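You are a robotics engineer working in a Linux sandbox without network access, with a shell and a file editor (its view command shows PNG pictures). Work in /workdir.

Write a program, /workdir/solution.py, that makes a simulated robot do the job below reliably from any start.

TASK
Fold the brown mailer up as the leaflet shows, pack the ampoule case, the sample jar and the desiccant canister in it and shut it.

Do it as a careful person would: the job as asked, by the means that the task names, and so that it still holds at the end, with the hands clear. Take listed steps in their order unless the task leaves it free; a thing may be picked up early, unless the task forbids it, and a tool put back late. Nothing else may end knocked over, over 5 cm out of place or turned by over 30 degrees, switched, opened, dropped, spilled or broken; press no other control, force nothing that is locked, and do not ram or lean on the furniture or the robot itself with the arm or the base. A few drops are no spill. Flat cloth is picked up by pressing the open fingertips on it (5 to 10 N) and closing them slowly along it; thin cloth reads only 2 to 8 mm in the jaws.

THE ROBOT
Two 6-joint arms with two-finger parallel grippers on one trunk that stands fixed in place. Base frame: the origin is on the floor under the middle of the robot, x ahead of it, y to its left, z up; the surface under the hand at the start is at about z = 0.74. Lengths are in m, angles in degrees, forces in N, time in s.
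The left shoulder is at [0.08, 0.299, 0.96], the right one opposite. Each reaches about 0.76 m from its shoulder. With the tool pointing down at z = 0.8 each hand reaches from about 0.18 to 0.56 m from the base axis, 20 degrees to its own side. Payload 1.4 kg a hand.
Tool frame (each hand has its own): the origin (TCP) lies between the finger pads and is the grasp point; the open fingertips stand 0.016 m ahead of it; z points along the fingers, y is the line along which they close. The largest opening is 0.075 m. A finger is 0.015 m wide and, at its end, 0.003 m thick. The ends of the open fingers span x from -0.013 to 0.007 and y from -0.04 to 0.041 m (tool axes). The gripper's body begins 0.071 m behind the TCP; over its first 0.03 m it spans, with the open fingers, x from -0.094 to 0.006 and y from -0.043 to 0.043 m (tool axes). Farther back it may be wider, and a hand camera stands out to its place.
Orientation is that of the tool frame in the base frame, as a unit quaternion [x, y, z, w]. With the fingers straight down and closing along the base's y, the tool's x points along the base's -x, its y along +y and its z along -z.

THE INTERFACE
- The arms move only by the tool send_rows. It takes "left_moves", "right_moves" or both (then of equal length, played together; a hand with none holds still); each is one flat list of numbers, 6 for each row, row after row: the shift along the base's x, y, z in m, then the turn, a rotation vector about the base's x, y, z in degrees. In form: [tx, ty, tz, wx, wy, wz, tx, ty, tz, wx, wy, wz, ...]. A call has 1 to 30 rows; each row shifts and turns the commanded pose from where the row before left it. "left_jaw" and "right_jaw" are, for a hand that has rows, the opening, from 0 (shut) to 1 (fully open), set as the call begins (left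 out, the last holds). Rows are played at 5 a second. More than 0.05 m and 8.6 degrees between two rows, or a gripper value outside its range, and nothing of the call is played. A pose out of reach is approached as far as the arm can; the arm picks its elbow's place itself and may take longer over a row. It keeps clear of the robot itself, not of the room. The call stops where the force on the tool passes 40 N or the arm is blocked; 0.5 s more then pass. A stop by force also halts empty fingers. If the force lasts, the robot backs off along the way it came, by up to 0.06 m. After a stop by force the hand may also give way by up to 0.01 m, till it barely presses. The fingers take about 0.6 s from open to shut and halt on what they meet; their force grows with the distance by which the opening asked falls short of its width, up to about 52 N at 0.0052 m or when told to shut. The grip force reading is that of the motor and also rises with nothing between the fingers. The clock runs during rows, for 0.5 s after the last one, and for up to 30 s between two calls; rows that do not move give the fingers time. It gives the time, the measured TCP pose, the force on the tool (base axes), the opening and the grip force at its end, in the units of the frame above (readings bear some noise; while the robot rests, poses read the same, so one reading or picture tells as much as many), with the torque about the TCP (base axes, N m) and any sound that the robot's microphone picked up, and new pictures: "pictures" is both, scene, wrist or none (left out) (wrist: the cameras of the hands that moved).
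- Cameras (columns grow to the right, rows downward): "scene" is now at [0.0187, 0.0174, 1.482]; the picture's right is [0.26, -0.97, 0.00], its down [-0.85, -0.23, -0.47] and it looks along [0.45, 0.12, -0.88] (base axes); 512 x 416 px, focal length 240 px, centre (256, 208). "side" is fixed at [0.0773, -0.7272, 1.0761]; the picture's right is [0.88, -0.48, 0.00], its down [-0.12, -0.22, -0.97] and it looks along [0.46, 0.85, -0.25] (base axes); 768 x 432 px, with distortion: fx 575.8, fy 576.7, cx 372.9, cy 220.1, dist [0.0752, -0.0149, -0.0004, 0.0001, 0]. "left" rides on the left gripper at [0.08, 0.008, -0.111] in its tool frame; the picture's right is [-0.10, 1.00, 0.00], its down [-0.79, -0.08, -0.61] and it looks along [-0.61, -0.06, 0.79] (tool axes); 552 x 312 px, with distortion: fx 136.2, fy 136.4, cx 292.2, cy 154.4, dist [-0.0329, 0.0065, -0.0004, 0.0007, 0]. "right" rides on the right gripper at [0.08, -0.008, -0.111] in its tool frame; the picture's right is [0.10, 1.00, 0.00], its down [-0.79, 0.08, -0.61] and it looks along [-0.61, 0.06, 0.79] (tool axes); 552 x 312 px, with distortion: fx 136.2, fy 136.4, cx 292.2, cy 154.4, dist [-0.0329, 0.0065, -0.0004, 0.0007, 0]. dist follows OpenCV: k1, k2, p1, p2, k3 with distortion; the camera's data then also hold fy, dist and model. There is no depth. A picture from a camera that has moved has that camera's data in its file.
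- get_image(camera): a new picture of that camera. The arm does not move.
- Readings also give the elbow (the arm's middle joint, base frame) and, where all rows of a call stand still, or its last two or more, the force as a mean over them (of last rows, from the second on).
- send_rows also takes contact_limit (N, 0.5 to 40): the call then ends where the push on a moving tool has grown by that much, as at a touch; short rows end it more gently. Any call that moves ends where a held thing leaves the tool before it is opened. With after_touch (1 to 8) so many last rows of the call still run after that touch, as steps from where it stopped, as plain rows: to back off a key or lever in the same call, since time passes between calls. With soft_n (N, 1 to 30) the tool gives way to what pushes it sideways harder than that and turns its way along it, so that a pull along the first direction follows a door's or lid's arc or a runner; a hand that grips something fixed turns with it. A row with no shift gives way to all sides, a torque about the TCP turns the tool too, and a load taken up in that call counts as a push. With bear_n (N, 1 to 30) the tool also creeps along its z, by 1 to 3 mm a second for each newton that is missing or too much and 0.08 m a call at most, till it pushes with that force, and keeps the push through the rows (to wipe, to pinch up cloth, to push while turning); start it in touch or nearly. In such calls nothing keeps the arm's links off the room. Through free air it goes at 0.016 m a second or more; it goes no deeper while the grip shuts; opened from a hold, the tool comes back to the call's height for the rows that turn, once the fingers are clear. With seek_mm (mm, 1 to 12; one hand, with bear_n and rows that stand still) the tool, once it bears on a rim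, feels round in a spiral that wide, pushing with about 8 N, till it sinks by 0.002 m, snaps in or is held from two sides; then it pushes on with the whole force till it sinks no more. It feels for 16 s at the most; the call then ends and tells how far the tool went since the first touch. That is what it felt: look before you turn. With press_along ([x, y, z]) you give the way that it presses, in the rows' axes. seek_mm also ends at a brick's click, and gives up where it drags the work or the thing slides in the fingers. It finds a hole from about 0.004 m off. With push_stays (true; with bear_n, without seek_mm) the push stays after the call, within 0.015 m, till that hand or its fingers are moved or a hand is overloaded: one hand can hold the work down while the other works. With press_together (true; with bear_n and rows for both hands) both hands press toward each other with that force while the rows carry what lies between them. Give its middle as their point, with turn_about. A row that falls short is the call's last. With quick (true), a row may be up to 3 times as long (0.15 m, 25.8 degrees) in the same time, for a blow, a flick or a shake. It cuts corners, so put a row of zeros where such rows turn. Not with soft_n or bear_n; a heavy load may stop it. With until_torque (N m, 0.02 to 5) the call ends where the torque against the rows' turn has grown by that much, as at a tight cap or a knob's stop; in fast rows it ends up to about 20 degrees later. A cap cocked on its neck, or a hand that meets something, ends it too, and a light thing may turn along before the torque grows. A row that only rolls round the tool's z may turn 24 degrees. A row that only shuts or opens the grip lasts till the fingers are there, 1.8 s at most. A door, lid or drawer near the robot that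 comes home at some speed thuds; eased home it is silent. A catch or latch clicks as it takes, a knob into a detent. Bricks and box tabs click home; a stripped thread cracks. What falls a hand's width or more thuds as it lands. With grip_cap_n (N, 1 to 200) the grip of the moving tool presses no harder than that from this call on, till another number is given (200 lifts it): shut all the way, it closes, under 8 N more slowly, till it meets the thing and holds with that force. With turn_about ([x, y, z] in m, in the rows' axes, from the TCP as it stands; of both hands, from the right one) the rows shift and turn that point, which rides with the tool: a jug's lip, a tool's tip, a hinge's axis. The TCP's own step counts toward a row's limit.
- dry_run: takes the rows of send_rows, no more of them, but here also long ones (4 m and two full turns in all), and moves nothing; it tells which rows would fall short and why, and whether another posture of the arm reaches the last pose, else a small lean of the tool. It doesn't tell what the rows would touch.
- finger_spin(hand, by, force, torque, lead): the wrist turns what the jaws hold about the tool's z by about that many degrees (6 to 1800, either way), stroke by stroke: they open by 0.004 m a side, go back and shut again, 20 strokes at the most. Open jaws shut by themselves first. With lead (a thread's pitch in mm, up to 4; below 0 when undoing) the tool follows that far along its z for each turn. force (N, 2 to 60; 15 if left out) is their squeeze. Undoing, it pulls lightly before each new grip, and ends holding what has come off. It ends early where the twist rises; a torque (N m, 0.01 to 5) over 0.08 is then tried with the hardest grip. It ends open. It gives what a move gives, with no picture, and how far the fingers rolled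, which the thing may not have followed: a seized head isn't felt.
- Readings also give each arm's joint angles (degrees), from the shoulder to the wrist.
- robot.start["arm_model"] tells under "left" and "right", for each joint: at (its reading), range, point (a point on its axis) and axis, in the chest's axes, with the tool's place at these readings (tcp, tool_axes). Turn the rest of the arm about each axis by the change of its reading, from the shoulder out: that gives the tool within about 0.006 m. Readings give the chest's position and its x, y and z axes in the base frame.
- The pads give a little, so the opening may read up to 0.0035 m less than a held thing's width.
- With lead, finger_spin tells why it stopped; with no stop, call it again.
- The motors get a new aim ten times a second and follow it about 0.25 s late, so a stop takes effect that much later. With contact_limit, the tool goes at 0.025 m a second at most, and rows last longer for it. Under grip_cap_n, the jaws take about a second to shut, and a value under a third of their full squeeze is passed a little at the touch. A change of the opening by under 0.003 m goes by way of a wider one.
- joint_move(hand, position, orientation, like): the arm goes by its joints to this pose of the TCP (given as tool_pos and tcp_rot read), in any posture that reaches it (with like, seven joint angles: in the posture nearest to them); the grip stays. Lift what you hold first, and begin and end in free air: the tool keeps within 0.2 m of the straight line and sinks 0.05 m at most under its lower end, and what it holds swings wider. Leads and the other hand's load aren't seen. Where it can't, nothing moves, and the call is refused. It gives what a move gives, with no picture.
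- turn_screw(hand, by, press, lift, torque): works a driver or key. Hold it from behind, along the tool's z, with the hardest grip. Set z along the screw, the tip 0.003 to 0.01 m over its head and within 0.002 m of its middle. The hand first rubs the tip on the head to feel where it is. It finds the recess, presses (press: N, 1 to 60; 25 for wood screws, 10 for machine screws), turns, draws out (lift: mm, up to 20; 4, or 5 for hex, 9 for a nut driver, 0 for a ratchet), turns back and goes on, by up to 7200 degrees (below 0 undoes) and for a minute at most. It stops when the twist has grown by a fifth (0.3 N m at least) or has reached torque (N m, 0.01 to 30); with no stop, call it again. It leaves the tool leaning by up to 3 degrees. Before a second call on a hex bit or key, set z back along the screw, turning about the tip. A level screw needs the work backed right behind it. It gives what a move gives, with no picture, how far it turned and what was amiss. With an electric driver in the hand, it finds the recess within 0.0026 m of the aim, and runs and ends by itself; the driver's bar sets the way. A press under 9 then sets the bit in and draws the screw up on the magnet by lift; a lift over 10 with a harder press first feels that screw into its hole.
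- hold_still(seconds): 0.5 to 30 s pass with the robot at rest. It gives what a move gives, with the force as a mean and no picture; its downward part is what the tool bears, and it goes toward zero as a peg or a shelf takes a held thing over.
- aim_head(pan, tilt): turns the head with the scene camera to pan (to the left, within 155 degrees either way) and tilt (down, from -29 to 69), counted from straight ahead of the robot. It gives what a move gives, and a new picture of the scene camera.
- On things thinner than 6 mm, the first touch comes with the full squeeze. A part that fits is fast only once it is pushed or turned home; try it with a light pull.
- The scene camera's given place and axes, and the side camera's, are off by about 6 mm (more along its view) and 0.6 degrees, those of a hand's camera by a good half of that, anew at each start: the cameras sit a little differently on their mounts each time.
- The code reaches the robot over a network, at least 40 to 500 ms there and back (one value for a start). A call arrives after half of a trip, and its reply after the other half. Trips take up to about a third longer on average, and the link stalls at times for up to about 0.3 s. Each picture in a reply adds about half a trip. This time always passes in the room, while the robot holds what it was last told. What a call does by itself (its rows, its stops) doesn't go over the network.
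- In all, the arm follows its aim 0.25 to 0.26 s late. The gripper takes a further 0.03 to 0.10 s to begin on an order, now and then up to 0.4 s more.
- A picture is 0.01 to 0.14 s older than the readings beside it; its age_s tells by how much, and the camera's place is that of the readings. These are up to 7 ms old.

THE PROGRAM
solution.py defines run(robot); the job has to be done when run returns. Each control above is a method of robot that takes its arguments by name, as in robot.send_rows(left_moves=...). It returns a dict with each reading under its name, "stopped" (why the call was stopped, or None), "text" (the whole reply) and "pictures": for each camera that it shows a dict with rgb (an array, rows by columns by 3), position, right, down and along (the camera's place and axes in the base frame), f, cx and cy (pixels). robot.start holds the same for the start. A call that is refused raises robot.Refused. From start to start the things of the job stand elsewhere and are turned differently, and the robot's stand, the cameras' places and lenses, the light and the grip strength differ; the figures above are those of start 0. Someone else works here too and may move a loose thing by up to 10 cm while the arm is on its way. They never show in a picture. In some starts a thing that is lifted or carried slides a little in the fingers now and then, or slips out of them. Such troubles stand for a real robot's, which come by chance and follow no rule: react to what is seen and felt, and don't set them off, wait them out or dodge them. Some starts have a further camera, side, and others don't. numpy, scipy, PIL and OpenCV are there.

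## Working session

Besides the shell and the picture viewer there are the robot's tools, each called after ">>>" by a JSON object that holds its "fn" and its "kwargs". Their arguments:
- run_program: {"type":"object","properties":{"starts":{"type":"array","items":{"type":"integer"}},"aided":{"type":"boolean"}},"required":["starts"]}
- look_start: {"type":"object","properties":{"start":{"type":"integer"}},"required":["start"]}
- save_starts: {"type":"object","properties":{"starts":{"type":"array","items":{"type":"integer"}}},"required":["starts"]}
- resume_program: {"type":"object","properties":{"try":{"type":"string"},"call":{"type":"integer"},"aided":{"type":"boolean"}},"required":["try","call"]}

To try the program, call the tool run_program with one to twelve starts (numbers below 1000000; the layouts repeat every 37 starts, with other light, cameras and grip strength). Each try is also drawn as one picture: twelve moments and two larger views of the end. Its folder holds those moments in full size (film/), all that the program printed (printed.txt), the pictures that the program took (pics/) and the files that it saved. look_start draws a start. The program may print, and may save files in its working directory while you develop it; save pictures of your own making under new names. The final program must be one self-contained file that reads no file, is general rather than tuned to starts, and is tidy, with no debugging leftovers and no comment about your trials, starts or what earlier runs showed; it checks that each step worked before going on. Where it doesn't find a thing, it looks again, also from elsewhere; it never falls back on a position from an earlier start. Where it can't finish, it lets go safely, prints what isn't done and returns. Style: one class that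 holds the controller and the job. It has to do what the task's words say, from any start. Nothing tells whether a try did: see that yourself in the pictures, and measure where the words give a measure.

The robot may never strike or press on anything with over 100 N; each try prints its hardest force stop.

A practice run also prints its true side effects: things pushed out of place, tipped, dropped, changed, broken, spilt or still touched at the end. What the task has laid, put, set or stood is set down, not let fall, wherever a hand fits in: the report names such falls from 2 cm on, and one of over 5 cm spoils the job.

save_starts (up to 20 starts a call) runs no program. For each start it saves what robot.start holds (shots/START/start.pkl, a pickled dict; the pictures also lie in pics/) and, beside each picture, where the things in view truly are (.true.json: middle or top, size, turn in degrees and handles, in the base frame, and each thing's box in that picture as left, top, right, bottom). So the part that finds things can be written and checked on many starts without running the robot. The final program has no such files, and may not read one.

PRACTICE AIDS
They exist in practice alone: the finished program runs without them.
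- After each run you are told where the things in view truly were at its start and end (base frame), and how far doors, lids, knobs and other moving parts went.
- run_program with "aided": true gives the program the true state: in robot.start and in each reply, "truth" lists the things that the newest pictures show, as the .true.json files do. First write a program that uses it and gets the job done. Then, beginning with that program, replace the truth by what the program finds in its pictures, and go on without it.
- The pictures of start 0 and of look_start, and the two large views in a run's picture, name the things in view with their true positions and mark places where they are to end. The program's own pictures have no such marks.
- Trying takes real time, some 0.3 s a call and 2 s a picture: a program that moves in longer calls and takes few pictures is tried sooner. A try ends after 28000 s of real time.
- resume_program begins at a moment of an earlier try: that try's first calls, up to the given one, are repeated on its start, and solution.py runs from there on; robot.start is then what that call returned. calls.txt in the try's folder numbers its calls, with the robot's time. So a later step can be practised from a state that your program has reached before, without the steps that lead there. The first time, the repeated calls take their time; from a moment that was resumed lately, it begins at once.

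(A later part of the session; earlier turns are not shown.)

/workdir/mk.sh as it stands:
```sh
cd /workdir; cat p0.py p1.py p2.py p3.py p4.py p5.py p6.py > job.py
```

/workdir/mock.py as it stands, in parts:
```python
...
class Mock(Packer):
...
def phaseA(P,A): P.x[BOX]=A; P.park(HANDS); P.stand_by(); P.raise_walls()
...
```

```bash
cd /workdir; cat p5.py
```

```text
    # ------------------------------------------------------------ getting ready

    def survey(self):
        """Find the blank and the things, get to know the arms, and choose where to work."""
        self.park(HANDS)
        self.now = self.robot.aim_head(pan=0, tilt=62)
        self.search(self.shoot('scene'))
        self.inspect(cameras=['scene'], spread=14)
        self.calibrate()
        self.look_round(THINGS)
        self.inspect()
        self.map_bench([self.shoot(camera) for camera in CAMERAS])
        self.choose_places()

    def calibrate(self):
        """Learn each arm's errors by looking at its own fingers and at the blank, in several postures."""
        looks = dict.fromkeys(HANDS, 0)
        for aside, height, heading, pitch, lean, gap in 2 * POSTURES:
            x, y = np.clip(apply(self.box(), MIDDLE)[:2], (370, -20), (440, 100))
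            self.fly({h: pose((x, y + aside * SIDE[h], TABLE + height), attitude(-heading * SIDE[h], pitch, -lean * SIDE[h]))
                      for h in HANDS}, 60, gap, pictures='both')
            if not self.fit_card(self.shoot('scene')):
                self.inspect(cameras=['scene'])
            for hand in HANDS:
                picture = self.shoot(hand)
                self.fit_fingers(picture)
                looks[hand] += self.fit_card(picture)
            if min(looks.values()) >= 3:
                return
        raise RuntimeError("the hands' cameras do not make out the blank")

    def look_round(self, names):
        """Look for things all over the bench: with the head, and then with the hands from place to place."""
        self.park(HANDS, pictures='both')
        scores = {name: self.find(name, [self.shoot('scene')]) for name in names}
        for x, y, heading in OUTLOOKS:
            unsure = [name for name in names if scores[name] < SURE]
            if unsure:
                self.fly({h: pose((x, y * SIDE[h], TABLE + 200), attitude(heading * SIDE[h])) for h in HANDS}, 200, pictures='both')
                pictures = [self.shoot(camera) for camera in CAMERAS]
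                scores.update({name: self.find(name, pictures, to_beat=scores[name]) for name in unsure})
        for name in names:
            if scores[name] <= LIKELY:
                raise RuntimeError(f'the {name} is nowhere to be seen')

    def locate(self, name):
        """Find a thing again, first about where it was."""
        if self.find(name, [self.shoot(camera) for camera in CAMERAS], self.things[name]) <= LIKELY:
            self.look_round([name])

    def lack(self, chart, frames, points, wanted):
        """By how much a chart falls short of what is wanted, at the worst of these points in any of these frames."""
        return max(wanted - self.charted(chart, [apply(frame, points) for frame in frames]).min(), 0)

    def elbow_room(self, spheres):
        return (self.charted(self.room, spheres) - spheres[:, 3]).min()

    def sliding(self, goal):
        """Frames on the blank's way to a place: it is shifted first, and then turned about its middle."""
        start, end = self.box() @ pose(MIDDLE), on_table(goal) @ pose(MIDDLE)
        shift = (end - start)[:3, 3]
        between = shifted(start, shift)
        frames = [blend(start, between, t) for t in np.linspace(0, 1, int(norm(shift) / 40) + 2)]
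        frames += [blend(between, end, t) for t in np.linspace(0, 1, int(norm(rotvec(end @ inv(start))) / 12) + 2)[1:]]
        return [frame @ pose(-MIDDLE) for frame in frames]

    def choose_places(self):
        """Choose where the mailer is to lie across for its walls, and where straight for all the rest."""
        outline = CORNERS[:, :3]

        def across(place):
            frames, turn = [on_table(place)], wrap(self.x[BOX][2] - place[2])
            turning = [frames[0] @ about(MIDDLE, (0, 0, angle)) for angle in np.linspace(0, turn, 9)]
            arms = np.vstack([self.spheres(hand, frames[0] @ pose(*on_line(v, 30, lean)))[:-12]
                              for hand, v, lean in (('left', -130, -52), ('right', 300, 55))])
            return (3 * self.lack(self.room, turning, outline, 8) + 2 * max(30 - self.elbow_room(arms), 0)
                    + 3 * self.lack(self.footing, frames, patch(-60, 60, -125, 290), 25)
                    + abs(place - (405, 95, 180)) @ (0.3, 0.1, 2))

        def straight(place):
            frames = [on_table(place)]
            return (3 * self.lack(self.room, frames, patch(-220, 220, -60, 170), 10)
                    + self.lack(self.room, frames, patch(-340, 340, -60, 130), 0)
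                    + 3 * self.lack(self.footing, frames, patch(-150, 150, -70, 60), 20)
                    + abs(place - (422, 55, -90)) @ (0.5, 0.2, 0))

        self.across = min(np.array(list(itertools.product(range(360, 446, 12), range(-40, 181, 20), range(156, 189, 8)))), key=across)
        self.straight = min(np.array([(x, y, -90) for x in range(410, 451, 6) for y in range(-35, 111, 15) if x + y / 2 > 420]),
                            key=straight)
        turning = [blend(on_table(self.across), on_table(self.straight), t) for t in np.linspace(0, 1, 9)]
        self.keep_free((self.sliding(self.across), outline), (turning, patch(-218, 218, -55, 55)),
                       (turning[:1], patch(-65, 60, -210, 390)), (turning[-1:], patch(-245, 245, -110, 110)),
                       (turning[-1:], patch(-170, 170, -200, 180)))

    def keep_free(self, *areas):
        """Chart how far each spot is from the areas that the work needs; each is some frames and points in them."""
        used, corner = np.zeros(self.room.shape, np.uint8), np.subtract(*BENCH[:2])
        for frames, points in areas:
            for frame in frames:
                spots = (apply(frame, points)[:, :2] - corner) / BENCH[2]
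                cv2.fillConvexPoly(used, cv2.convexHull(np.round(spots[:, ::-1]).astype(np.int32)), 1)
        self.spare = signed_distance(used)

    def lay_out(self):
        self.until('laying out the blank', lambda: self.is_at(self.across, 16, 5), self.slide, self.look, 7)

    def slide(self):
        """Press on the flat blank with both hands and take it toward its place, as far as they can follow it."""
        def pressing(hand, point):
            pitch = 28 * ramp(stretch(hand, point), 420, 620) - 22 * ramp(-point[0], -320, -260)
            tip = pose(point + (0, 0, CARD + 7 * abs(sind(pitch))), attitude(bearing(hand, point), pitch))
            fine = self.charted(self.footing, [point])[0] > 15 and self.reaches(hand, tip, 25) and self.reaches(hand, shifted(tip, (0, 0, 45)))
            return (tip, self.spheres(hand, tip)) if fine else None

        frames = self.sliding(self.across)
        ways = {h: [[pressing(h, apply(frame, (*spot, 0))) for frame in frames] for spot in SPOTS] for h in HANDS}
        options = []
        for left, right in itertools.product(*ways.values()):
            good = [bool(a and b) and norm((a[0] - b[0])[:3, 3]) > 150 and apart(a[1], b[1]) > 40 for a, b in zip(left, right)]
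            count = (good + [False]).index(False)
            if count > 1:
                upright = min(-tip[2, 2] for tip, _ in left[:count] + right[:count])
                abreast = min((left[i][0] - right[i][0])[1, 3] for i in (0, count - 1))
                options.append((count + upright + min(abreast, 220) / 100, count, dict(left=left, right=right)))
        if not options:
            raise RuntimeError('the blank is out of reach')
        _, count, ways = max(options, key=lambda option: option[0])
        self.drag({h: [tip for tip, _ in ways[h][:count]] for h in HANDS})

    def drag(self, tips):
        """Press with both hands and take them along together, pulling as hard as the bench's friction needs."""
        down = np.array((0, 0, -5.0))

        def pulling(a, b):
            shift = (b - a)[:3, 3] * (1, 1, 0)
            return [(blend(a, b, t), down + 3 * shift / (norm(shift) + 1)) for t in (1 / 3, 2 / 3, 1)]

        def between_tips():
            left, right = (self.tip(h)[:2, 3] for h in HANDS)
            return on_table((*(left + right) / 2, atand(*(left - right)[::-1])))

        self.fly({h: shifted(tips[h][0], (0, 0, 45)) for h in HANDS}, 70, jaw=0)
        self.move({h: [(shifted(tips[h][0], (0, 0, 8)), FREE), (tips[h][0], FREE), (tips[h][0], down)] for h in HANDS}, 15)
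        held = inv(between_tips()) @ self.box()
        self.move({h: sum(map(pulling, tips[h], tips[h][1:]), []) for h in HANDS}, rest=1, again=0)
        for _ in range(3):
            lag = {h: (tips[h][-1] - self.tip(h))[:3, 3] * (1, 1, 0) for h in HANDS}
            if max(map(norm, lag.values())) > 6:
                self.move({h: [(tips[h][-1], self.aim[h][1] + 0.13 * lag[h])] for h in HANDS}, rest=1, again=0)
        self.assume_at(between_tips() @ held)
        self.move({h: [(tips[h][-1], down), (tips[h][-1], FREE), (shifted(tips[h][-1], (0, 0, 45)), FREE)] for h in HANDS})

    # ------------------------------------------------------------ handling the things

    def grasp(self, name, place, hand, pitch, any_way=False):
        """The cost and the pose of the best way for a hand to hold a thing that stands at a place."""
        length, width = THINGS[name][:2]
        ahead, best = bearing(hand, place), (np.inf, None)
        others = np.vstack([self.card()] + [(*p[:2], TABLE + 8, THINGS[n][0] / 2) for n, p in self.things.items() if n != name])
        for heading in place[2] + np.array((0, 180)) if length > width and not any_way else ahead + np.arange(-90, 91, 30):
            tip = on_table((*place[:2], heading)) @ holding(pitch)
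            if self.reaches(hand, tip) and self.reaches(hand, hovering(tip)):
                spheres = self.spheres(hand, tip, width + 28)[:-12]
                room = min(apart(spheres, others) + 15, self.elbow_room(spheres))
                cost = abs(wrap(heading - ahead)) / 15 + abs(pitch - PITCH) + stretch(hand, place) / 50 + max(25 - room, 0)
                best = min(best, (cost, tip), key=lambda option: option[0])
        return best

    def packing_hand(self, name, place):
        """The hand that can take a thing from there straight into the mailer, if one can."""
        cost, hand = min((self.grasp(name, place, hand, PITCH)[0], hand) for hand in HANDS)
        return hand if np.isfinite(cost) else None

    def take(self, name, hand, pitch):
        """Look at a thing from close by, and grip it."""
        place, width = self.things[name], THINGS[name][1]
        self.park(sorted(self.adrift | {OTHER[hand]}))
        self.fly({hand: hovering(self.grasp(name, place, hand, pitch)[1])}, 110, width + 28, pictures='wrist')
        seen = self.find(name, [self.shoot(hand)], place) > LIKELY
        tip = self.grasp(name, self.things[name], hand, pitch)[1]
        if not seen or tip is None or norm(self.things[name][:2] - place[:2]) > 25:
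            raise RuntimeError(f'the {name} is not where it was')
        place = self.things[name]
        self.move({hand: [(shifted(tip, (0, 0, 38)), FREE)]}, 15, rest=1, pictures='wrist')
        self.find(name, [self.shoot(hand)], place, SURE)
        if norm(self.things[name][:2] - place[:2]) > 12:
            raise RuntimeError(f'the {name} has moved')
        self.move({hand: [(tip, FREE)]}, 15)
        self.grip([hand], 0, 7, grip_cap_n=25)
        self.check_hold(name, hand)

    def check_hold(self, name, hand):
        if not -6 < self.gap(hand) - THINGS[name][1] < 4:
            raise RuntimeError(f'the {name} is not in the fingers')

    def set_down(self, name, hand, tip, height):
        """Carry the held thing at that height, stand it down where the pose says, and leave it."""
        self.fly({hand: shifted(tip, (0, 0, 25))}, height, again=0)
        self.check_hold(name, hand)
        self.move({hand: [(tip, FREE), (tip, np.array((0, 0, -3.0)))]}, 8, rest=2, again=0)
        self.things[name] = self.put[name] = standing(tip)
        self.move({hand: [(tip, FREE)]})
        self.grip([hand], THINGS[name][1] + 16, grip_cap_n=200)
        self.move({hand: [(shifted(tip, (0, 0, height)), FREE), (shifted(hovering(tip), (0, 0, height - 40)), FREE)]}, 25, pictures='both')

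    def is_aside(self, name):
        """Whether a thing is out of the way of the work and in easy reach, or as nearly so as it could be put."""
        place = self.things[name]
        return (self.charted(self.spare, [place])[0] > THINGS[name][0] / 2 + 6 and min(stretch(h, place) for h in HANDS) < 610
                or name in self.put and norm(place[:2] - self.put[name][:2]) < 15)

    def set_aside(self, name):
        """Move a thing to the nearest free spot, if possible one from which it can be packed."""
        place, half = self.things[name], THINGS[name][0] / 2
        spots = cells(*BENCH[:2], 16).reshape(-1, 2)
        others = np.array([p[:2] for n, p in self.things.items() if n != name])
        lacks = ((self.charted(self.spare, spots), half + 18, 1.5), (self.charted(self.room, spots), 60, 1),
                 (self.charted(self.footing, spots), half + 25, 2), (cdist(spots, others).min(1), half + 60, 1), (spots[:, 0], 305, 0.5))
        crowding = sum(weight * (wanted - values).clip(0) for values, wanted, weight in lacks)
        ways = sorted((self.grasp(name, place, h, pitch)[0], h, pitch) for h in HANDS for pitch in PITCHES)
        for _, hand, pitch in [option for option in ways if np.isfinite(option[0])]:
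            far = stretch(hand, spots)
            cost = crowding + 0.2 * (far - 490).clip(0) + 2 * (far - 590).clip(0) + norm(spots - place[:2], axis=1) / 30
            options = [(cost[i], *self.grasp(name, spots[i], hand, pitch, True)) for i in np.argsort(cost)[:25]]
            tip = min(options, key=lambda option: option[0] + option[1])[2]
            if tip is not None:
                self.take(name, hand, pitch)
                return self.set_down(name, hand, tip, 40)
        raise RuntimeError(f'the {name} cannot be reached')

    def clear_bench(self):
        for name in THINGS:
            self.until(f'setting the {name} aside', lambda: self.is_aside(name), lambda: self.set_aside(name),
                       lambda: self.locate(name), 4)
        self.look()

    def is_inside(self, name):
        return (abs(apply(inv(self.box()), (*self.things[name][:2], 0))[:2]) < (70, 40)).all()

    def stow(self, name):
        """Carry a thing low to the mailer's side, lift it over, and stand it in its place."""
        hand, (u, v) = self.packing_hand(name, self.things[name]), THINGS[name][3]
        if not hand:
            return self.set_aside(name)
        self.take(name, hand, PITCH)
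        beside, inside = (self.box() @ pose(point, rot((0, 0, 90))) @ holding(PITCH)
                          for point in ((-175 * SIDE[hand], v, 35), (u, v, CARD)))
        self.fly({hand: beside}, 40, again=0)
        self.set_down(name, hand, inside, 85)

    def pack(self):
        self.keep_free(([self.box()], patch(-170, 170, -200, 180)))
        for name in THINGS:
            self.until(f'packing the {name}', lambda: self.is_inside(name), lambda: self.stow(name),
                       lambda: self.locate(name), 5)
        self.look()
```

```bash
cd /workdir; sed -n 1,290p p6.py
```

```text
    # ------------------------------------------------------------ the front and back walls
    # For these the mailer lies across: the right hand works from the lid's side, the left from the front wall's.

    def lift_end(self):
        """Lift the lid's end by friction on its edge, so far that it stays up and a finger fits under it."""
        hinge, radius, upright = hinge_at((LINE, 115.2, 0), (0, 1, 0)), 155.8, leaning(0)

        def edge(out, up, inward=0, down=0):
            return apply(hinge, (radius + out, up, 0)), upright, (0, -inward, -down)

        for _ in range(5):
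            self.go('right', [edge(7, 14), edge(6, 4), edge(6, 0, 0, 1.5), edge(2, 0, 0, 1.5), edge(-1, 0, 2, 2),
                              edge(-1, 0, 9, 2)], 10, jaw=0, braced=True)
            self.go('right', [edge(-1, 1, 9)] + [around(hinge, a, radius - 1, upright, 0, min(a / 14, 1.2), 9)
                                                 for a in (6, 15, 28, 40, 50)], braced=True)
            x, y, _ = self.where('right', hinge)
            angle, reached = atand(y, x), np.hypot(x, y)
            if abs(reached - radius) < 12:
                down = ((1, reached, 4.5), (0.7, radius - 1, 4.5), (0.4, radius - 1, 3), (0.3, radius + 2, 0))
                self.go('right', [around(hinge, angle * t, r, upright, grip=grip) for t, r, grip in down] + [edge(12, 25)],
                        braced=True)
                return
            self.go('right', [around(hinge, angle, radius + 13, upright), edge(12, 30)], braced=True)
        raise RuntimeError('the fingers slip off the end of the lid')

    def under_lid(self, holding_spot, holding_lean, force):
        """Hold the mailer down at a spot, and bring a finger under the lid's end."""
        flat = apply(self.frame('tuck'), (0, 268, 0))[2] < 16
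        self.fly({'left': self.at(*on_line(holding_spot, 75, holding_lean))[0],
                  'right': self.at(*on_line(285, 50, 0 if flat else 55))[0]}, 90, jaw=0)
        self.press('left', (LINE, holding_spot, CARD), leaning(holding_lean), force)
        if flat:
            self.lift_end()
        self.go('right', [on_line(v, z, 55) for v, z in ((283, 15), (272, 7), (250, 8))], 15)

    def crease_front(self):
        """Break the front crease by swinging all else up about it."""
        self.under_lid(-72, -25, 20)
        hinge = hinge_at((LINE, -54, 1.5), (0, 1, 0))
        up = ((6, 301), (15, 294), (25, 284), (35, 277), (45, 273), (55, 270), (66, 268), (75, 268))
        down = ((55, 272), (40, 280), (26, 292), (16, 305), (10, 340))
        self.go('right', [around(hinge, a, r, leaning(55), 4, 0.7) for a, r in up])
        self.go('right', [around(hinge, a, r, leaning(55), 4) for a, r in down], 45)
        self.release(['left'])
        self.expect({'front': 16, 'lid': 14})

    def overfold(self, hand, wall, angle, v, matrix):
        """Fold a wall in until its ears give way, so that it springs back no farther than upright."""
        self.bend(hand, wall, angle, 130, (LINE, v), matrix)
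        spot = (LINE, v + 2 * np.sign(v))
        self.go(hand, [self.behind(wall, 140, spot, matrix, 10)], 15, braced=True)
        for force in (22, 24, 26, 28) if wall == 'front' else (26, 27, 28, 29):
            self.go(hand, [self.behind(wall, 147, spot, matrix, force)], 15, braced=True)
            self.wait(8)
            if self.felt(hand, wall, 147) > 158:
                break
        self.wait(5)
        spot = (LINE, 100 * np.sign(v))
        self.go(hand, [self.behind(wall, a, spot, matrix, max(a - 85, 0) / 12) for a in (130, 110, 90, 72)], braced=True)
        self.expect({wall: 92, f'left {wall} ear': -44, f'right {wall} ear': -44})

    def fold_front(self):
        self.fly({'right': self.at(*on_line(50, 70, 45))[0], 'left': self.at(*on_line(-130, 40, -52))[0]}, 90, jaw=0)
        self.press('right', (LINE, 16, CARD), leaning(45), 18)
        self.go('left', [on_line(-122, 14, -52), on_line(-112, 6, -52),
                         around(hinge_at((LINE, -54, 1.5), (0, -1, 0)), 18, 46, leaning(-52), 4)], 15)
        self.overfold('left', 'front', 15, -103, leaning(-52))
        self.go('left', [on_line(-85, 80, -52)])
        self.release(['right'])

    def fold_back(self):
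        if self.crease('back') < 28:
            self.under_lid(-22, -3, 15)
            hinge = hinge_at((LINE, 54, 1.5), (0, 1, 0))
            arc = ((8, 198), (20, 195), (35, 188), (50, 180), (65, 173), (80, 169), (90, 167))
            self.go('right', [around(hinge, a, r, leaning(55), 4, 1) for a, r in arc], 40)
            self.go('right', [around(hinge, a, r, leaning(55), 4) for a, r in arc[:1:-1]] + [on_line(228, 60, 55)])
        else:
            self.fly({'left': self.at(*on_line(-22, 75, -3))[0], 'right': self.at(*on_line(285, 50, 55))[0]}, 90, jaw=0)
            self.press('left', (LINE, -22, CARD), leaning(-3), 15)
        self.go('right', [on_line(v, z, 55) for v, z in ((200, 25), (150, 14), (110, 14), (98, 18))])
        self.overfold('right', 'back', 25, 106, leaning(55))
        self.go('right', [on_line(v, z, 55) for v, z in ((110, 25), (250, 30), (290, 60))])
        self.release(['left'], 80)
        self.expect({'lid': -46})

    def expect(self, creases):
        for name, angle in creases.items():
            self.assume(name, angle, 4)

    def look(self, *guesses):
        self.stand_by()
        self.inspect(*guesses)

    def raise_walls(self):
        def look_at(wall, flat, others):
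            ears = [f'{hand} {wall} ear' for hand in HANDS]
            self.look({wall: (45, 105), **dict.fromkeys(ears, (-60, 5)), **others},
                      {wall: (0, 45), **dict.fromkeys(ears, (-5, 5)), **others, **flat})

        self.until('the front wall', lambda: self.crease('front') > 82,
                   lambda: self.fold_front() if self.crease('front') > 9 else self.crease_front(),
                   lambda: look_at('front', {}, {'lid': (-5, 45), 'back': (-5, 20)}), 6)
        self.until('the back wall', lambda: self.crease('back') > 82, self.fold_back,
                   lambda: look_at('back', {'lid': (-5, 45)}, {'lid': (-70, 45), 'tuck': (-15, 20), 'front': (70, 100)}))

    def carry(self):
        """Hold the mailer by its front wall and take it toward where it lies straight, as far as one grasp allows."""
        box, end, options = self.box(), on_table(self.straight), []
        path = [blend(box, end, t) for t in np.linspace(0, 1, 11)]
        for hand in HANDS:
            for u, heading, pitch in [(u, h, p) for p in (0, 25) for u in (35, -35, 62, -62) for h in (0, 180)]:
                grasp = pose(apply(self.frame('front'), (u, -90, 1.5)),
                             rot((90 - self.crease('front'), 0, 0)) @ attitude(heading, pitch))
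                good = [self.reaches(hand, frame @ grasp) and self.reaches(hand, frame @ grasp @ pose((0, 0, -50)), 20)
                        for frame in path]
                options.append(((good + [False]).index(False), SIDE[hand] * box[1, 1] < 0.5, -len(options), hand, grasp))
        count, _, _, hand, grasp = max(options)
        if count < 2:
            raise RuntimeError('the front wall is out of reach')
        self.park([OTHER[hand]])
        self.hop(hand, *way(grasp @ pose((0, 0, -45)))[:2], 90, jaw=30)
        self.go(hand, [way(grasp)], 15)
        self.pinch([hand])
        held = inv(self.tip(hand)) @ box
        self.move({hand: [(frame @ grasp, FREE) for frame in path[1:count]]}, 20)
        self.assume_at(self.tip(hand) @ held)
        self.grip([hand], 30)
        self.release([hand], 45)

    def pinch(self, hands):
        """Shut the jaws on one thickness of card."""
        self.grip(hands, 0)
        if not all(1 < self.gap(hand) < 5 for hand in hands):
            raise RuntimeError('the fingers did not meet the card')

    def is_at(self, goal, shift, turn):
        return norm(self.x[BOX][:2] - goal[:2]) < shift and abs(wrap(self.x[BOX][2] - goal[2])) < turn

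    def straighten(self, shift=12, turn=4):
        """Carry the mailer to where it lies straight, unless it is that near already."""
        self.until('turning the mailer', lambda: self.is_at(self.straight, shift, turn), self.carry, self.look, 4)

    # ------------------------------------------------------------ the ears and the sides
    # From here on the lid points away from the robot, and each hand works on its own side, where u has the sign s.

    def hold_floor(self, hand, v=0, force=15):
        """Hold the floor down for the other hand; moving toward the front wall, the fingers stand it upright."""
        u, matrix = -42 * SIDE[hand], attitude(90, 22, -15 * SIDE[hand])
        self.hop(hand, (u, 0, 70), matrix, 100, jaw=0)
        self.go(hand, [((u, v / 6, 14), matrix), ((u, v, 13), matrix)], 20)
        self.go(hand, [((u, v, 6), matrix), ((u, v, 6), matrix, (0, 0, -force))], 10)

    def leave_floor(self, hand):
        tip = inv(self.box()) @ self.aim[hand][0]
        middle = pose((tip[0, 3], -4, 20), tip[:3, :3])
        self.go(hand, [way(tip), way(shifted(tip, (0, 0, 8))), way(middle), way(shifted(middle, (0, 0, 75)))])

    def fold_ear(self, hand, wall):
        """Push an ear right round against its wall, so that it springs back to about square."""
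        s, name = -SIDE[hand], f'{hand} {wall} ear'
        angle, spot = self.crease(name), (123 * s, 79 if wall == 'back' else -79)
        if wall == 'front':
            matrix = attitude(90 + 20 * s, 25, 6 * s)
            start = self.behind(name, min(angle, 0) - 25, spot, matrix)[0]
            self.hop(hand, start + (0, -10, 60), matrix, 80, jaw=0)
            self.go(hand, [(start, matrix)], 20)
            angle = self.bend(hand, name, min(angle, 0), 20, spot, matrix, 33)
            matrix = attitude(90 + 35 * s, 25, 30 * s)
        else:
            angle, matrix = 0, attitude(90, 25, 52 * s)
            self.hop(hand, (175 * s, 0, 60), matrix, 60, jaw=0)
            self.go(hand, [((165 * s, 112, 45), matrix)])
            self.go(hand, [((140 * s, 112, 24), matrix), ((116 * s, 112, 18), matrix), ((118 * s, 85, 20), matrix, (0, -1, 0)),
                           self.behind(name, 0, spot, matrix, 1.5)], 20)
        angle = self.bend(hand, name, angle, 165, spot, matrix, 40)
        self.wait(5)
        back = [self.behind(name, a, spot, matrix, max(a - 90, 0) / 35) for a in (130, 105, 80, 65)]
        self.go(hand, back, 15)
        self.go(hand, [(back[-1][0] + (40 * s, 0, 20), matrix)], 25)
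        self.expect({name: 0.58 * angle})

    def open_ears(self, hand):
        return [wall for wall in WALLS if self.crease(f'{hand} {wall} ear') < 76]

    def fold_ears(self, hand):
        self.hold_floor(OTHER[hand], -29, 17)
        for wall in self.open_ears(hand):
            self.fold_ear(hand, wall)
        self.leave_floor(OTHER[hand])

    def ear_grasp(self, hand, wall, angle):
        """The grasp that holds an ear square to its wall, and the wall at that angle."""
        s, t, name = -SIDE[hand], 1 if wall == 'back' else -1, f'{hand} {wall} ear'
        point = apply(self.frame(name, {wall: angle, name: 90}), (s * (118 + 2 * t), 82 * t, 1.5))
        return pose(point, rot((t * (angle - 90), 0, 0)) @ attitude(90, 28 if wall == 'back' else 15))

    def square_ear(self, hand, wall):
        """Take hold of an ear, and by it set its wall upright."""
        grasp = self.ear_grasp(hand, wall, self.crease(wall))
        self.hop(hand, grasp[:3, 3] + (0, 0, 48), grasp[:3, :3], 78, jaw=34)
        self.go(hand, [way(grasp)], 15)
        self.pinch([hand])
        self.go(hand, [way(self.ear_grasp(hand, wall, 93), (0, 0, -2))], 10, rest=3)
        self.go(hand, [way(self.ear_grasp(hand, wall, 90))], 10)
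        self.expect({wall: 90, f'{hand} {wall} ear': 90})

    def leave_ear(self, hand):
        self.grip([hand], 24)
        self.release([hand], 50)

    def crease_side(self, hand):
        """Square a side's ears, then break its crease by tipping the mailer over it."""
        s = -SIDE[hand]
        self.hold_floor(OTHER[hand])
        self.square_ear(hand, 'front')
        self.leave_ear(hand)
        self.square_ear(hand, 'back')
        self.leave_floor(OTHER[hand])
        if self.crease(hand + ' outer') < 14:
            self.park([OTHER[hand]])
            for wall_angle, tilts, rest in ((93, (14, 28, 42, 55), 8), (90, (42, 28, 14, 0), 0)):
                grasp = self.ear_grasp(hand, 'back', wall_angle)
                self.go(hand, [way(about(np.array([93.3 * s, 0, 1.5]), (0, s * a, 0)) @ grasp, (0, 0, -1.5)) for a in tilts],
                        20, rest=rest)
            self.expect({hand + ' outer': 26})
        self.leave_ear(hand)

    def straddle(self, hand, outer, rim, inner, lean, gap=None, reach=40, push=2.8, hug=0):
        """A waypoint with the upper fingertip on the inner wall, and the gap that lays the lower one on the outer."""
        s, angles = -SIDE[hand], {hand + ' outer': outer, hand + ' rim': rim, hand + ' inner': inner}
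        inside, outside = self.frame(hand + ' inner', angles), self.frame(hand + ' outer', angles)
        upper, line = apply(inside, (s * (158 + reach), 0, 0)), np.array([-s * cosd(lean), 0, sind(lean)])
        gap = gap or apply(inv(outside), upper)[2] / (line @ outside[:3, 2])
        return (upper - line * gap / 2, attitude(90, 15, s * lean), push * inside[:3, 2] + hug * outside[:3, 2]), gap

    def roll_side(self, hand):
        """Raise a side, roll its inner wall over the ears and lock the tabs."""
        s, angle = -SIDE[hand], self.crease(hand + ' outer')
        hinge, matrix = hinge_at((93.3 * s, 0, 1.5), (s, 0, 0)), attitude(90, 15, 35 * s)
        self.hold_floor(OTHER[hand])
        if self.crease(hand + ' rim') + self.crease(hand + ' inner') < 40:
            start = around(hinge, min(angle, 40) - 12, 112, matrix, 4)
            self.hop(hand, start[0] + (24 * s, 0, 25), matrix, 85, jaw=0)
            rising = ((min(angle, 40), 108), (45, 104), (65, 101), (80, 98), (88, 96))
            self.go(hand, [(start[0] + (24 * s, 0, 0), matrix), start]
                    + [around(hinge, a, r, matrix, 4, 1.3) for a, r in rising], 25, braced=True)
            for gap in (19, 38, 56):
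                self.go(hand, [self.straddle(hand, 88, 4, 2, 38, gap + 6 * (gap < 50), 32, 1.5)[0]], 15, jaw=gap, braced=True)
            stages = ((20, 42, 36, 0), (35, 42, 39, 0), (50, 42, 42, 0), (66, 34, 43, 1), (82, 24, 44, 2))
            self.go(hand, [self.straddle(hand, 90, rim, 12, lean, 56.5, reach, hug=hug)[0] for rim, lean, reach, hug in stages],
                    15, braced=True)
        else:
            matrix, half = attitude(90, 15, 42 * s), 37.5 * np.array([-s * cosd(42), 0, sind(42)])
            lower = [around(hinge, a, r, matrix, push=push) for a, r, push in
                     ((angle - 14, 80, 0), (angle - 6, 60, 0), ((angle + 90) / 2, 46, 2), (90, 34, 3))]
            self.hop(hand, lower[0][0] + half + (10 * s, 0, 25), matrix, 110, jaw=75)
            self.go(hand, [(point + half, matrix, force) for point, _, force in lower], 15, braced=True)
            self.go(hand, [self.straddle(hand, 90, 82, 12, 24, 56, 44, hug=2)[0]], 10, jaw=56, braced=True)
        for inner, lean in ((28, 15), (48, 8)):
            waypoint, gap = self.straddle(hand, 90, 96, inner, lean, reach=47, push=3, hug=2)
            self.go(hand, [waypoint], 10, jaw=gap, braced=True)
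        self.squeeze_side(hand)
        self.release([hand], 70)
        self.leave_floor(OTHER[hand])

    def squeeze_side(self, hand):
        """Squeeze the double wall and draw it down, so that its tabs find their slots."""
        s = -SIDE[hand]

        def astride(gap, z, outward=0, down=0):
            return (s * (94.8 - gap / 2), 0, z), attitude(90, 12), (s * outward, 0, -down)

        self.go(hand, [astride(36, 13, -2, 2), astride(26, 10, 0, 2)], 8, jaw=36, braced=True)
        self.grip([hand], 0, 8, grip_cap_n=26)
        self.go(hand, [astride(10, 10), astride(10, 10), astride(10, 4, 5, 8), astride(10, 4, 5, 18)], 8, rest=3, grip_cap_n=9)
        self.go(hand, [astride(10, self.where(hand)[2])], 8)
        self.grip([hand], 30, grip_cap_n=200)
        self.expect({hand + ' outer': 90, hand + ' rim': 86, hand + ' inner': 94})
        self.expect({f'{hand} {wall} ear': 90 for wall in WALLS})

    def lock_side(self, hand):
        """Roll a side over unless it stays so already, and press on its rim; both tabs have to be heard to click."""
        s, clicks = -SIDE[hand], self.clicks
        if not (self.locked or self.walls_upright()):
            return self.crease_side(OTHER[hand])
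        if self.crease(hand + ' outer') < 80 or hand in self.pressed:
            self.roll_side(hand)
        matrix = attitude(90 + 45 * s, 12)
        self.hop(hand, (90 * s, 0, 88), matrix, 88, jaw=0)
```

```bash
cd /workdir; sed -n 291,500p p6.py; cat mock.py; cat lg.sh; cat t15.py
```

```text
        self.press(hand, (90 * s, 0, 61.5), matrix, 22)
        self.release([hand])
        self.pressed.add(hand)
        if self.clicks - clicks >= 2:
            self.locked.add(hand)

    def walls_upright(self):
        return min(map(self.crease, WALLS)) > 84

    def look_at_side(self, hand):
        outer, rim, inner = (f'{hand} {part}' for part in ('outer', 'rim', 'inner'))
        walls = {} if self.locked else dict.fromkeys(WALLS, (60, 91))
        self.look({outer: (85, 90), rim: (84, 88), inner: (92, 96), **walls},
                  {outer: (25, 80), rim: (40, 60), inner: (20, 90), **walls},
                  {outer: (15, 60), rim: (0, 30), inner: (0, 10), **walls})
        if self.crease(outer) < 80:
            self.locked.discard(hand)

    def close_sides(self):
        def look_at_ears(hand):
            self.look({**{f'{hand} {wall} ear': (-60, 100) for wall in WALLS}, **dict.fromkeys(WALLS, (55, 93)), 'lid': (-70, -20)})

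        for hand in HANDS[::-1]:
            self.until(f'the {hand} ears', lambda: not self.open_ears(hand), lambda: self.fold_ears(hand),
                       lambda: look_at_ears(hand))
        for hand in HANDS[::-1]:
            self.straighten(20, 8)
            self.until(f'the {hand} side', lambda: self.crease(hand + ' outer') > 14, lambda: self.crease_side(hand),
                       lambda: self.look({hand + ' outer': (0, 40), **dict.fromkeys(WALLS, (55, 91))}))
        for hand in HANDS[::-1]:
            self.straighten(20, 8)
            self.until(f'locking the {hand} side', lambda: hand in self.locked, lambda: self.lock_side(hand),
                       lambda: self.look_at_side(hand), 4)

    # ------------------------------------------------------------ the lid

    def wing_grasp(self, hand, angle, out=22):
        s, name = -SIDE[hand], hand + ' wing'
        return self.frame(name, {name: angle}) @ pose((s * (82 + out), 176.2, 1.5), np.array([[0, 0, -s], [-1, 0, 0], [0, s, 0]]))

    def crease_wings(self):
        """Take both wings and turn each in beyond square, while the other hand steadies the lid."""
        inward = self.frame('lid')[:3, 2]

        def beside(hand, out):
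            return self.wing_grasp(hand, 0, out)[:3, 3] - 3 * inward, self.wing_grasp(hand, 24)[:3, :3]

        self.fly({h: self.at(*beside(h, 72))[0] for h in HANDS}, 130, jaw=44)
        self.both(lambda h: [beside(h, 24)], 15)
        self.both(lambda h: [way(self.wing_grasp(h, 24))], 4, jaw=0, rest=2)
        for right, left in (((24, 110), (24, 50)), ((110, 50), (50, 110)), ((50, 55), (110, 55))):
            self.both(lambda h: [way(self.wing_grasp(h, a)) for a in np.linspace(*(left if h == 'left' else right), 5)[1:]],
                      rest=8 * (max(right[1], left[1]) > 90))
        self.grip(HANDS, 30, 2)
        self.both(lambda h: [way(self.wing_grasp(h, 55, 65))])
        self.expect({h + ' wing': 55 for h in HANDS})

    def pinch_wings(self):
        """Squeeze both wings flat against the lid, so that they spring back to about square."""
        def astride(hand, angle, gap, push=0, away=0):
            s, name = -SIDE[hand], hand + ' wing'
            wing, slant = self.frame(name, {name: angle}), self.wing_grasp(hand, 20)
            point = apply(wing, (s * 116, 176, 0)) - self.frame(name, {name: 20})[:3, 2] * gap / 2
            return point + (s * away, 0, 0), slant[:3, :3], push * wing[:3, 2]

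        self.fly({h: self.at(*astride(h, 50, 47, away=45))[0] for h in HANDS}, 100, jaw=47)
        self.both(lambda h: [astride(h, a, 47, push) for a, push in ((50, 0), (70, 2), (90, 3), (110, 3), (125, 2))], 12)
        self.both(lambda h: [astride(h, 148, 29)], 6, jaw=29)
        self.both(lambda h: [astride(h, 160, 24)], 6)
        self.grip(HANDS, 0, 15, grip_cap_n=15)
        self.both(lambda h: [astride(h, 125, 47)], 6, jaw=47, grip_cap_n=200)
        self.both(lambda h: [astride(h, 100, 47), astride(h, 90, 47, away=45)], 15)
        self.expect({h + ' wing': 98 for h in HANDS})

    def fold_wings(self):
        def least():
            return min(self.crease(h + ' wing') for h in HANDS)

        self.until('the wings', lambda: least() > 86, lambda: self.pinch_wings() if least() > 35 else self.crease_wings(),
                   lambda: self.look({'left wing': (0, 125), 'right wing': (0, 125), 'lid': (-70, -15)}), 5)

    def hold_rim(self):
        """The left hand holds the mailer down by its left side, if it does not already."""
        if not self.aim['left'][1].any():
            matrix = attitude(90, 10, -24)
            self.hop('left', (-90, -10, 90), matrix, 110, jaw=0)
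            self.press('left', (-90, -10, 61.5), matrix, 27)

    def lower_lid(self):
        """Push the lid shut once, its tuck still straight, so that it stays leaning over the mailer."""
        def behind(angle, push=0):
            return self.behind('tuck', angle, (58, 238), attitude(90, 10, np.interp(angle, (-10, 70), (75, 35))), push, 'lid')

        self.hold_rim()
        angle = self.crease('lid')
        point, matrix, _ = behind(angle - 8)
        self.hop('right', point + (45, 0, 0), matrix, 130, jaw=0)
        self.go('right', [(point, matrix)], 20)
        self.go('right', [behind(a, np.interp(a, (angle, 40, 88), (0.5, 1.5, 2))) for a in np.linspace(angle, 88, 8)], 18,
                braced=True, rest=10)
        self.go('right', [behind(70, 0.5), behind(50), behind(30), (behind(30)[0] + (50, 0, 10), behind(30)[1])], 20)
        self.expect({'lid': 50})

    def fold_tuck(self):
        """Take the tuck and fold it down, raising the lid as it goes."""
        def grasp(lid, tuck, out=28):
            return way(self.frame('tuck', {'lid': lid, 'tuck': tuck})
                       @ pose((28, 216.8 + out, 1.5), rot((0, 0, -38)) @ np.array([[1, 0, 0], [0, 0, -1], [0, 1, 0]])))

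        self.hold_rim()
        start = np.array([self.crease('lid'), self.crease('tuck')])
        self.hop('right', *grasp(*start, 75)[:2], 170, jaw=50)
        self.go('right', [grasp(*start)], 15)
        self.pinch(['right'])
        self.go('right', [grasp(*angles) for angles in np.linspace(start, (-20, 104), 8)[1:]], 15, braced=True, rest=5)
        self.go('right', [grasp(*angles) for angles in np.linspace((-20, 104), (10, 56), 5)[1:]], 15, braced=True)
        self.grip(['right'], 50, 2)
        self.go('right', [grasp(14, 54, 75)])
        self.expect({'lid': 20, 'tuck': 54})

    def tuck_in(self):
        """Squeeze the tuck against the wings, lead it in behind the front wall and press the lid shut."""
        def rolled(lean):
            return rot((lean, 0, 0)) @ attitude(180, 32)

        def on_tuck(lid, tuck, lean, gap, extra=None, down=0):
            flap, cover = (self.frame(name, {'lid': lid, 'tuck': tuck}) for name in ('tuck', 'lid'))
            point = apply(flap, (10, 251.8, 0))
            to_hinge = apply(cover, (10, 112.2, 1.5)) - point
            to_hinge /= norm(to_hinge)
            push = 0 if extra is None else 5 * ramp(tuck, 50, 100) / (to_hinge @ flap[:3, 2]) + extra
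            return point + rot((lean, 0, 0))[:, 1] * gap / 2, rolled(lean), push * to_hinge + down * cover[:3, 2]

        def on_lid(lid, lean, gap, push):
            cover = self.frame('lid', {'lid': lid})
            return apply(cover, (10, 181.8, 0)) - rot((lean, 0, 0))[:, 1] * gap / 2, rolled(lean), push * cover[:3, 2]

        self.hold_rim()
        lid, tuck = self.crease('lid'), self.crease('tuck')
        point, matrix, _ = on_tuck(lid, tuck, 8, 56)
        self.hop('right', point + (0, 0, 14), matrix, 185, jaw=56)
        self.go('right', [(point, matrix)] + [on_tuck(a, b, 8, 56, 0.5) for a, b in
                                              np.linspace((lid, tuck), (max(lid, 36), 112), 5)[1:]], 8, braced=True)
        self.go('right', [on_tuck(40, 112, 8, 44, 1)], 6, jaw=44, braced=True)
        self.grip(['right'], 0, 7, grip_cap_n=8)
        gap = self.gap('right')
        if gap < 20:
            raise RuntimeError('the fingers slipped off the tuck')
        self.go('right', [on_tuck(45, 114, 12, gap), on_tuck(55, 114, 22, gap, down=1), on_tuck(68, 114, 34, gap, down=2)],
                8, braced=True)
        gap += 6
        self.go('right', [on_lid(70, 28, gap, 3)], 8, jaw=gap, grip_cap_n=200, braced=True)
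        self.go('right', [on_lid(74, 16, gap, 3.5), on_lid(80, 6, gap, 4)], 8, braced=True)
        self.go('right', [on_lid(87, -3, gap, 5), on_lid(87, -3, gap, 9)], 6, braced=True, rest=20)
        self.release(['right'], 70)
        self.expect({'lid': 91, 'tuck': 88})

    def shut_lid(self):
        def step():
            if self.crease('tuck') > 35:
                self.tuck_in()
            elif self.crease('lid') > 10:
                self.fold_tuck()
            else:
                self.lower_lid()

        def check():
            if self.crease('lid') > 80:
                self.release(['left'])
            self.stand_by([h for h in HANDS if not self.aim[h][1].any()], 190)
            self.inspect({'lid': (-70, 80), 'tuck': (-10, 30)}, {'lid': (-10, 80), 'tuck': (30, 100)},
                         {'lid': (80, 96), 'tuck': (80, 92)})

        self.until('shutting the lid', lambda: self.crease('lid') > 86,
                   step, check, 7)

    # ------------------------------------------------------------ the job

    def stages(self):
        return [('finding the things', self.survey),
                ('clearing the bench', self.clear_bench),
                ('laying out the blank', self.lay_out),
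                ('raising the front and back walls', self.raise_walls),
                ('turning the mailer', self.straighten),
                ('folding in the ears and locking the sides', self.close_sides),
                ('packing the things', self.pack),
                ('folding the wings', self.fold_wings),
                ('shutting the lid', self.shut_lid)]

    def work(self):
        stages = self.stages()
        try:
            while stages:
                stages[0][1]()
                stages.pop(0)
            print('The mailer is folded, packed and shut.')
        except (RuntimeError, self.robot.Refused) as trouble:
            print(f'Gave up: {trouble}. Not done: {", ".join(name for name, _ in stages)}.')
        try:
            if stages:
                self.let_go()
            self.park(HANDS)
        except (RuntimeError, self.robot.Refused) as trouble:
            print(f'The hands could not be taken clear: {trouble}.')


def run(robot):
    Packer(robot).work()
import sys,pickle,numpy as np,kin,job
from job import *
from geo import start
np.set_printoptions(precision=1,suppress=True,linewidth=200)
def short(n): w=n.split(); return n if len(w)==1 else w[0][0].upper()+(''.join(a[0] for a in w[1:]) if len(w)>2 else w[1][:3])
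def clear(S,frames):
    o={}
    for k,(n,v) in enumerate(PANELS.items()):
        Q=apply(inv(frames[k]),S[:,:3]); P=np.array(v[3],float); E=np.roll(P,-1,0)-P
        d=Q[:,None,:2]-P; t=np.clip((d*E).sum(2)/(E*E).sum(1),0,1); e=norm(d-t[...,None]*E,axis=2).min(1)
        e[panel_at(Q)==k]=0
        o[short(n)]=(np.hypot(e,Q[:,2]-1.5)-1.5-S[:,3]).min()
    return o
def body(h,tip,gap):
    M=tip@inv(TIP); M[:3,3]/=1e3; return kin.body(h,M,gap/1e3)
def caller():
    f=sys._getframe(2)
    while f.f_code.co_name in('go','both','hop','fly','move','<lambda>','press','release','bend','park','stand_by','look','grip','pinch') : f=f.f_back
    return '%s:%d'%(f.f_code.co_name,f.f_lineno)
class Rob:
    Refused=KeyError
    def __init__(s,st): s.start=st
    def __getattr__(s,n): return lambda **k:s.start
class Mock(Packer):
    t=0; card=False; verbose=True; skip=1
    def __init__(s,st=36):
        super().__init__(Rob(start(st))); s.worst={}; s.pts=[]; s.cm=dict(s.sent)
    def move(s,paths,step=35,jaws=(),rest=0,braced=False,**o):
        s.jaw.update(jaws); w={}; where=caller(); flying=sys._getframe(1).f_code.co_name=='fly'
        R={h:s.route(h,p,step) for h,p in paths.items()}; n=max(map(len,R.values())); s.t+=0.2*(n+rest)+0.8
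        def lo(k,v): w[k]=min(w.get(k,1e9),v)
        for i in list(range(0,n-1,s.skip))+[n-1]:
            for h in R: s.aim[h]=R[h][min(i,len(R[h])-1)]
            B={h:body(h,s.aim[h][0],s.jaw[h]) for h in HANDS}; lo('arms',kin.dist(B['left'][0],B['right'][0])*1e3)
            for h in R:
                s.cm[h]=s.command(h,*s.aim[h])
                if braced: b=OTHER[h]; s.cm[b]=s.command(b,s.aim[b][0],s.aim[b][1]-s.aim[h][1]*(.5,.5,0))
            C={h:body(h,s.cm[h]@TIP,s.jaw[h])[0] for h in HANDS}; lo('cmd',kin.dist(C['left'],C['right'])*1e3)
            for h in R:
                S,q,m=B[h]; qc=s.angles[h]; lo(h[0]+'reach',min(m*1e3,inverse(h,forward(h,qc)[0])[1])); lo(h[0]+'lim',np.minimum(qc-LOWEST,HIGHEST-qc).min()); lo(h[0]+'plate',min(kin.plate(S),kin.plate(C[h]))*1e3)
                S=S*1e3; far=norm(S[:,:3]-s.aim[h][0][:3,3],axis=1)>75; lo(h[0]+'table',(S[far,2]-S[far,3]-740).min()); s.pts.append(S[:-7])
                if s.card and (flying or s.card=='all'):
                    for k,v in clear(S,panel_frames(s.box(),s.x[CREASES])).items():
                        if v<6: lo(h[0]+':'+k,v)
        for k,v in w.items(): s.worst[k]=min(s.worst.get(k,(1e9,)),(v,where))
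        t=' '.join('%s=%.0f'%kv for kv in w.items() if kv[1]<(30 if kv[0]=='arms' else 6 if 'lim' in kv[0] else 12))
        if t and s.verbose: print(where,t)
    def grip(s,hands,gap,rows=3,**o): s.jaw.update(dict.fromkeys(hands,gap)); s.t+=.2*rows+.8; s.clicks+=o.get('grip_cap_n')==9
    def pinch(s,hands): s.grip(hands,0)
    def gap(s,h): return 38
    def wait(s,t): s.t+=t
    def inspect(s,*a,**k): s.t+=3
    def felt(s,h,n,a): return a+12*(a==147)
    def lock_side(s,h): super().lock_side(h); s.locked.add(h)
    def effort(s,h): return s.aim[h][1]@s.box()[:3,:3]
    def tip(s,h): return s.aim[h][0] if h in s.aim else Packer.tip(s,h)
def phaseA(P,A): P.x[BOX]=A; P.park(HANDS); P.stand_by(); P.raise_walls()
def startB(P,B):
    P.x[BOX]=B; P.expect({'front':94,'back':91,'lid':-46,**{f'{h} {w} ear':-44 for h in HANDS for w in('front','back')}}); P.park(HANDS); P.stand_by(); P.worst={}
def phaseB(P,B): P.close_sides(np.array(B,float)); P.fold_wings(); P.shut_lid()
if __name__=='__main__':
    P=Mock(); P.card=True; B=(405,70,-90)
    phaseA(P,(410,98,180)); print(P.t); P.bring(np.array(B),12,4); print(P.t); phaseB(P,B); print(P.t)
# lg.sh RUN START FROM TO
awk -v a=${3:-0} -v b=${4:-9999} '{n=$1+0; if(n>0)c=n; if(c>=a&&c<=b)print}' runs/$1_start$2/out.txt | grep -v " fit \|let_go grip" | sed 's/stopped in row/row/; s/the force on the tool passed its limit at//; s/(the readings are from after the stop)//; s/; the commanded pose is now.*//' | cut -c1-${W:-200}
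from dev import *
for run in sys.argv[1:]:
    D=pickle.load(open(run+'/data.pkl','rb'))
    d=[d for d in D if d['kind']=='inspect' and len(d['pics'])==3][0]
    P,pics=revive(d); t=time.process_time()
    P.map_bench(pics); P.choose_places()
    arms = [P.spheres(hand, on_table(P.across) @ pose(*on_line(v, 30, lean)))[:-12] for hand, v, lean in (('left', -130, -52), ('right', 300, 55))]
    print(run,I(P.x[BOX]),P.across,P.straight,[round(P.elbow_room(a)) for a in arms],'%.1fs'%(time.process_time()-t))
```

```bash
cd /workdir; cat > exp.py <<'E'
from dev import *
STATE=None
class Exp(Dev):
    only=None
E
sh mk.sh; cat > t21.py <<'E'
from mock import *
for A in [(360,-40,156),(444,-40,156),(360,180,156),(444,180,156),(408,100,156),(408,100,164),(360,-40,180),(444,-40,180),(408,-40,188)]:
    P=Mock(); P.verbose=False; P.skip=2
    try: phaseA(P,A)
    except Exception as e: print('ERR',e)
    print(A,{k:(round(v[0]),v[1]) for k,v in P.worst.items() if v[0]<(30 if k=='arms' else 6 if 'lim' in k else 12)})
E
time python3 t21.py; python3 t15.py runs/064_start0 runs/064_start12 runs/064_start16 runs/064_start23 runs/064_start3 runs/064_start32
```

```text
ERR 'bool' object is not callable
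(360, -40, 156) {}
ERR 'bool' object is not callable
(444, -40, 156) {}
ERR 'bool' object is not callable
(360, 180, 156) {}
ERR 'bool' object is not callable
(444, 180, 156) {}
ERR 'bool' object is not callable
(408, 100, 156) {}
ERR 'bool' object is not callable
(408, 100, 164) {}
ERR 'bool' object is not callable
(360, -40, 180) {}
ERR 'bool' object is not callable
(444, -40, 180) {}
ERR 'bool' object is not callable
(408, -40, 188) {}
runs/064_start0 452,108,-72 [384 120 180] [422  55 -90] [32, 31] 2.7s
runs/064_start12 521,-24,143 [420 -40 156] [446 -35 -90] [29, 74] 2.6s
runs/064_start16 559,215,33 [444 180 180] [422  55 -90] [68, 8] 2.2s
runs/064_start23 421,12,-143 [444 -20 164] [446 -35 -90] [76, 39] 2.8s
runs/064_start3 533,11,114 [396 100 180] [422  55 -90] [23, 28] 2.6s
runs/064_start32 414,20,-72 [408 100 180] [422  55 -90] [39, 31] 2.6s
real	0m1.994s
user	0m1.367s
sys	0m0.225s
```

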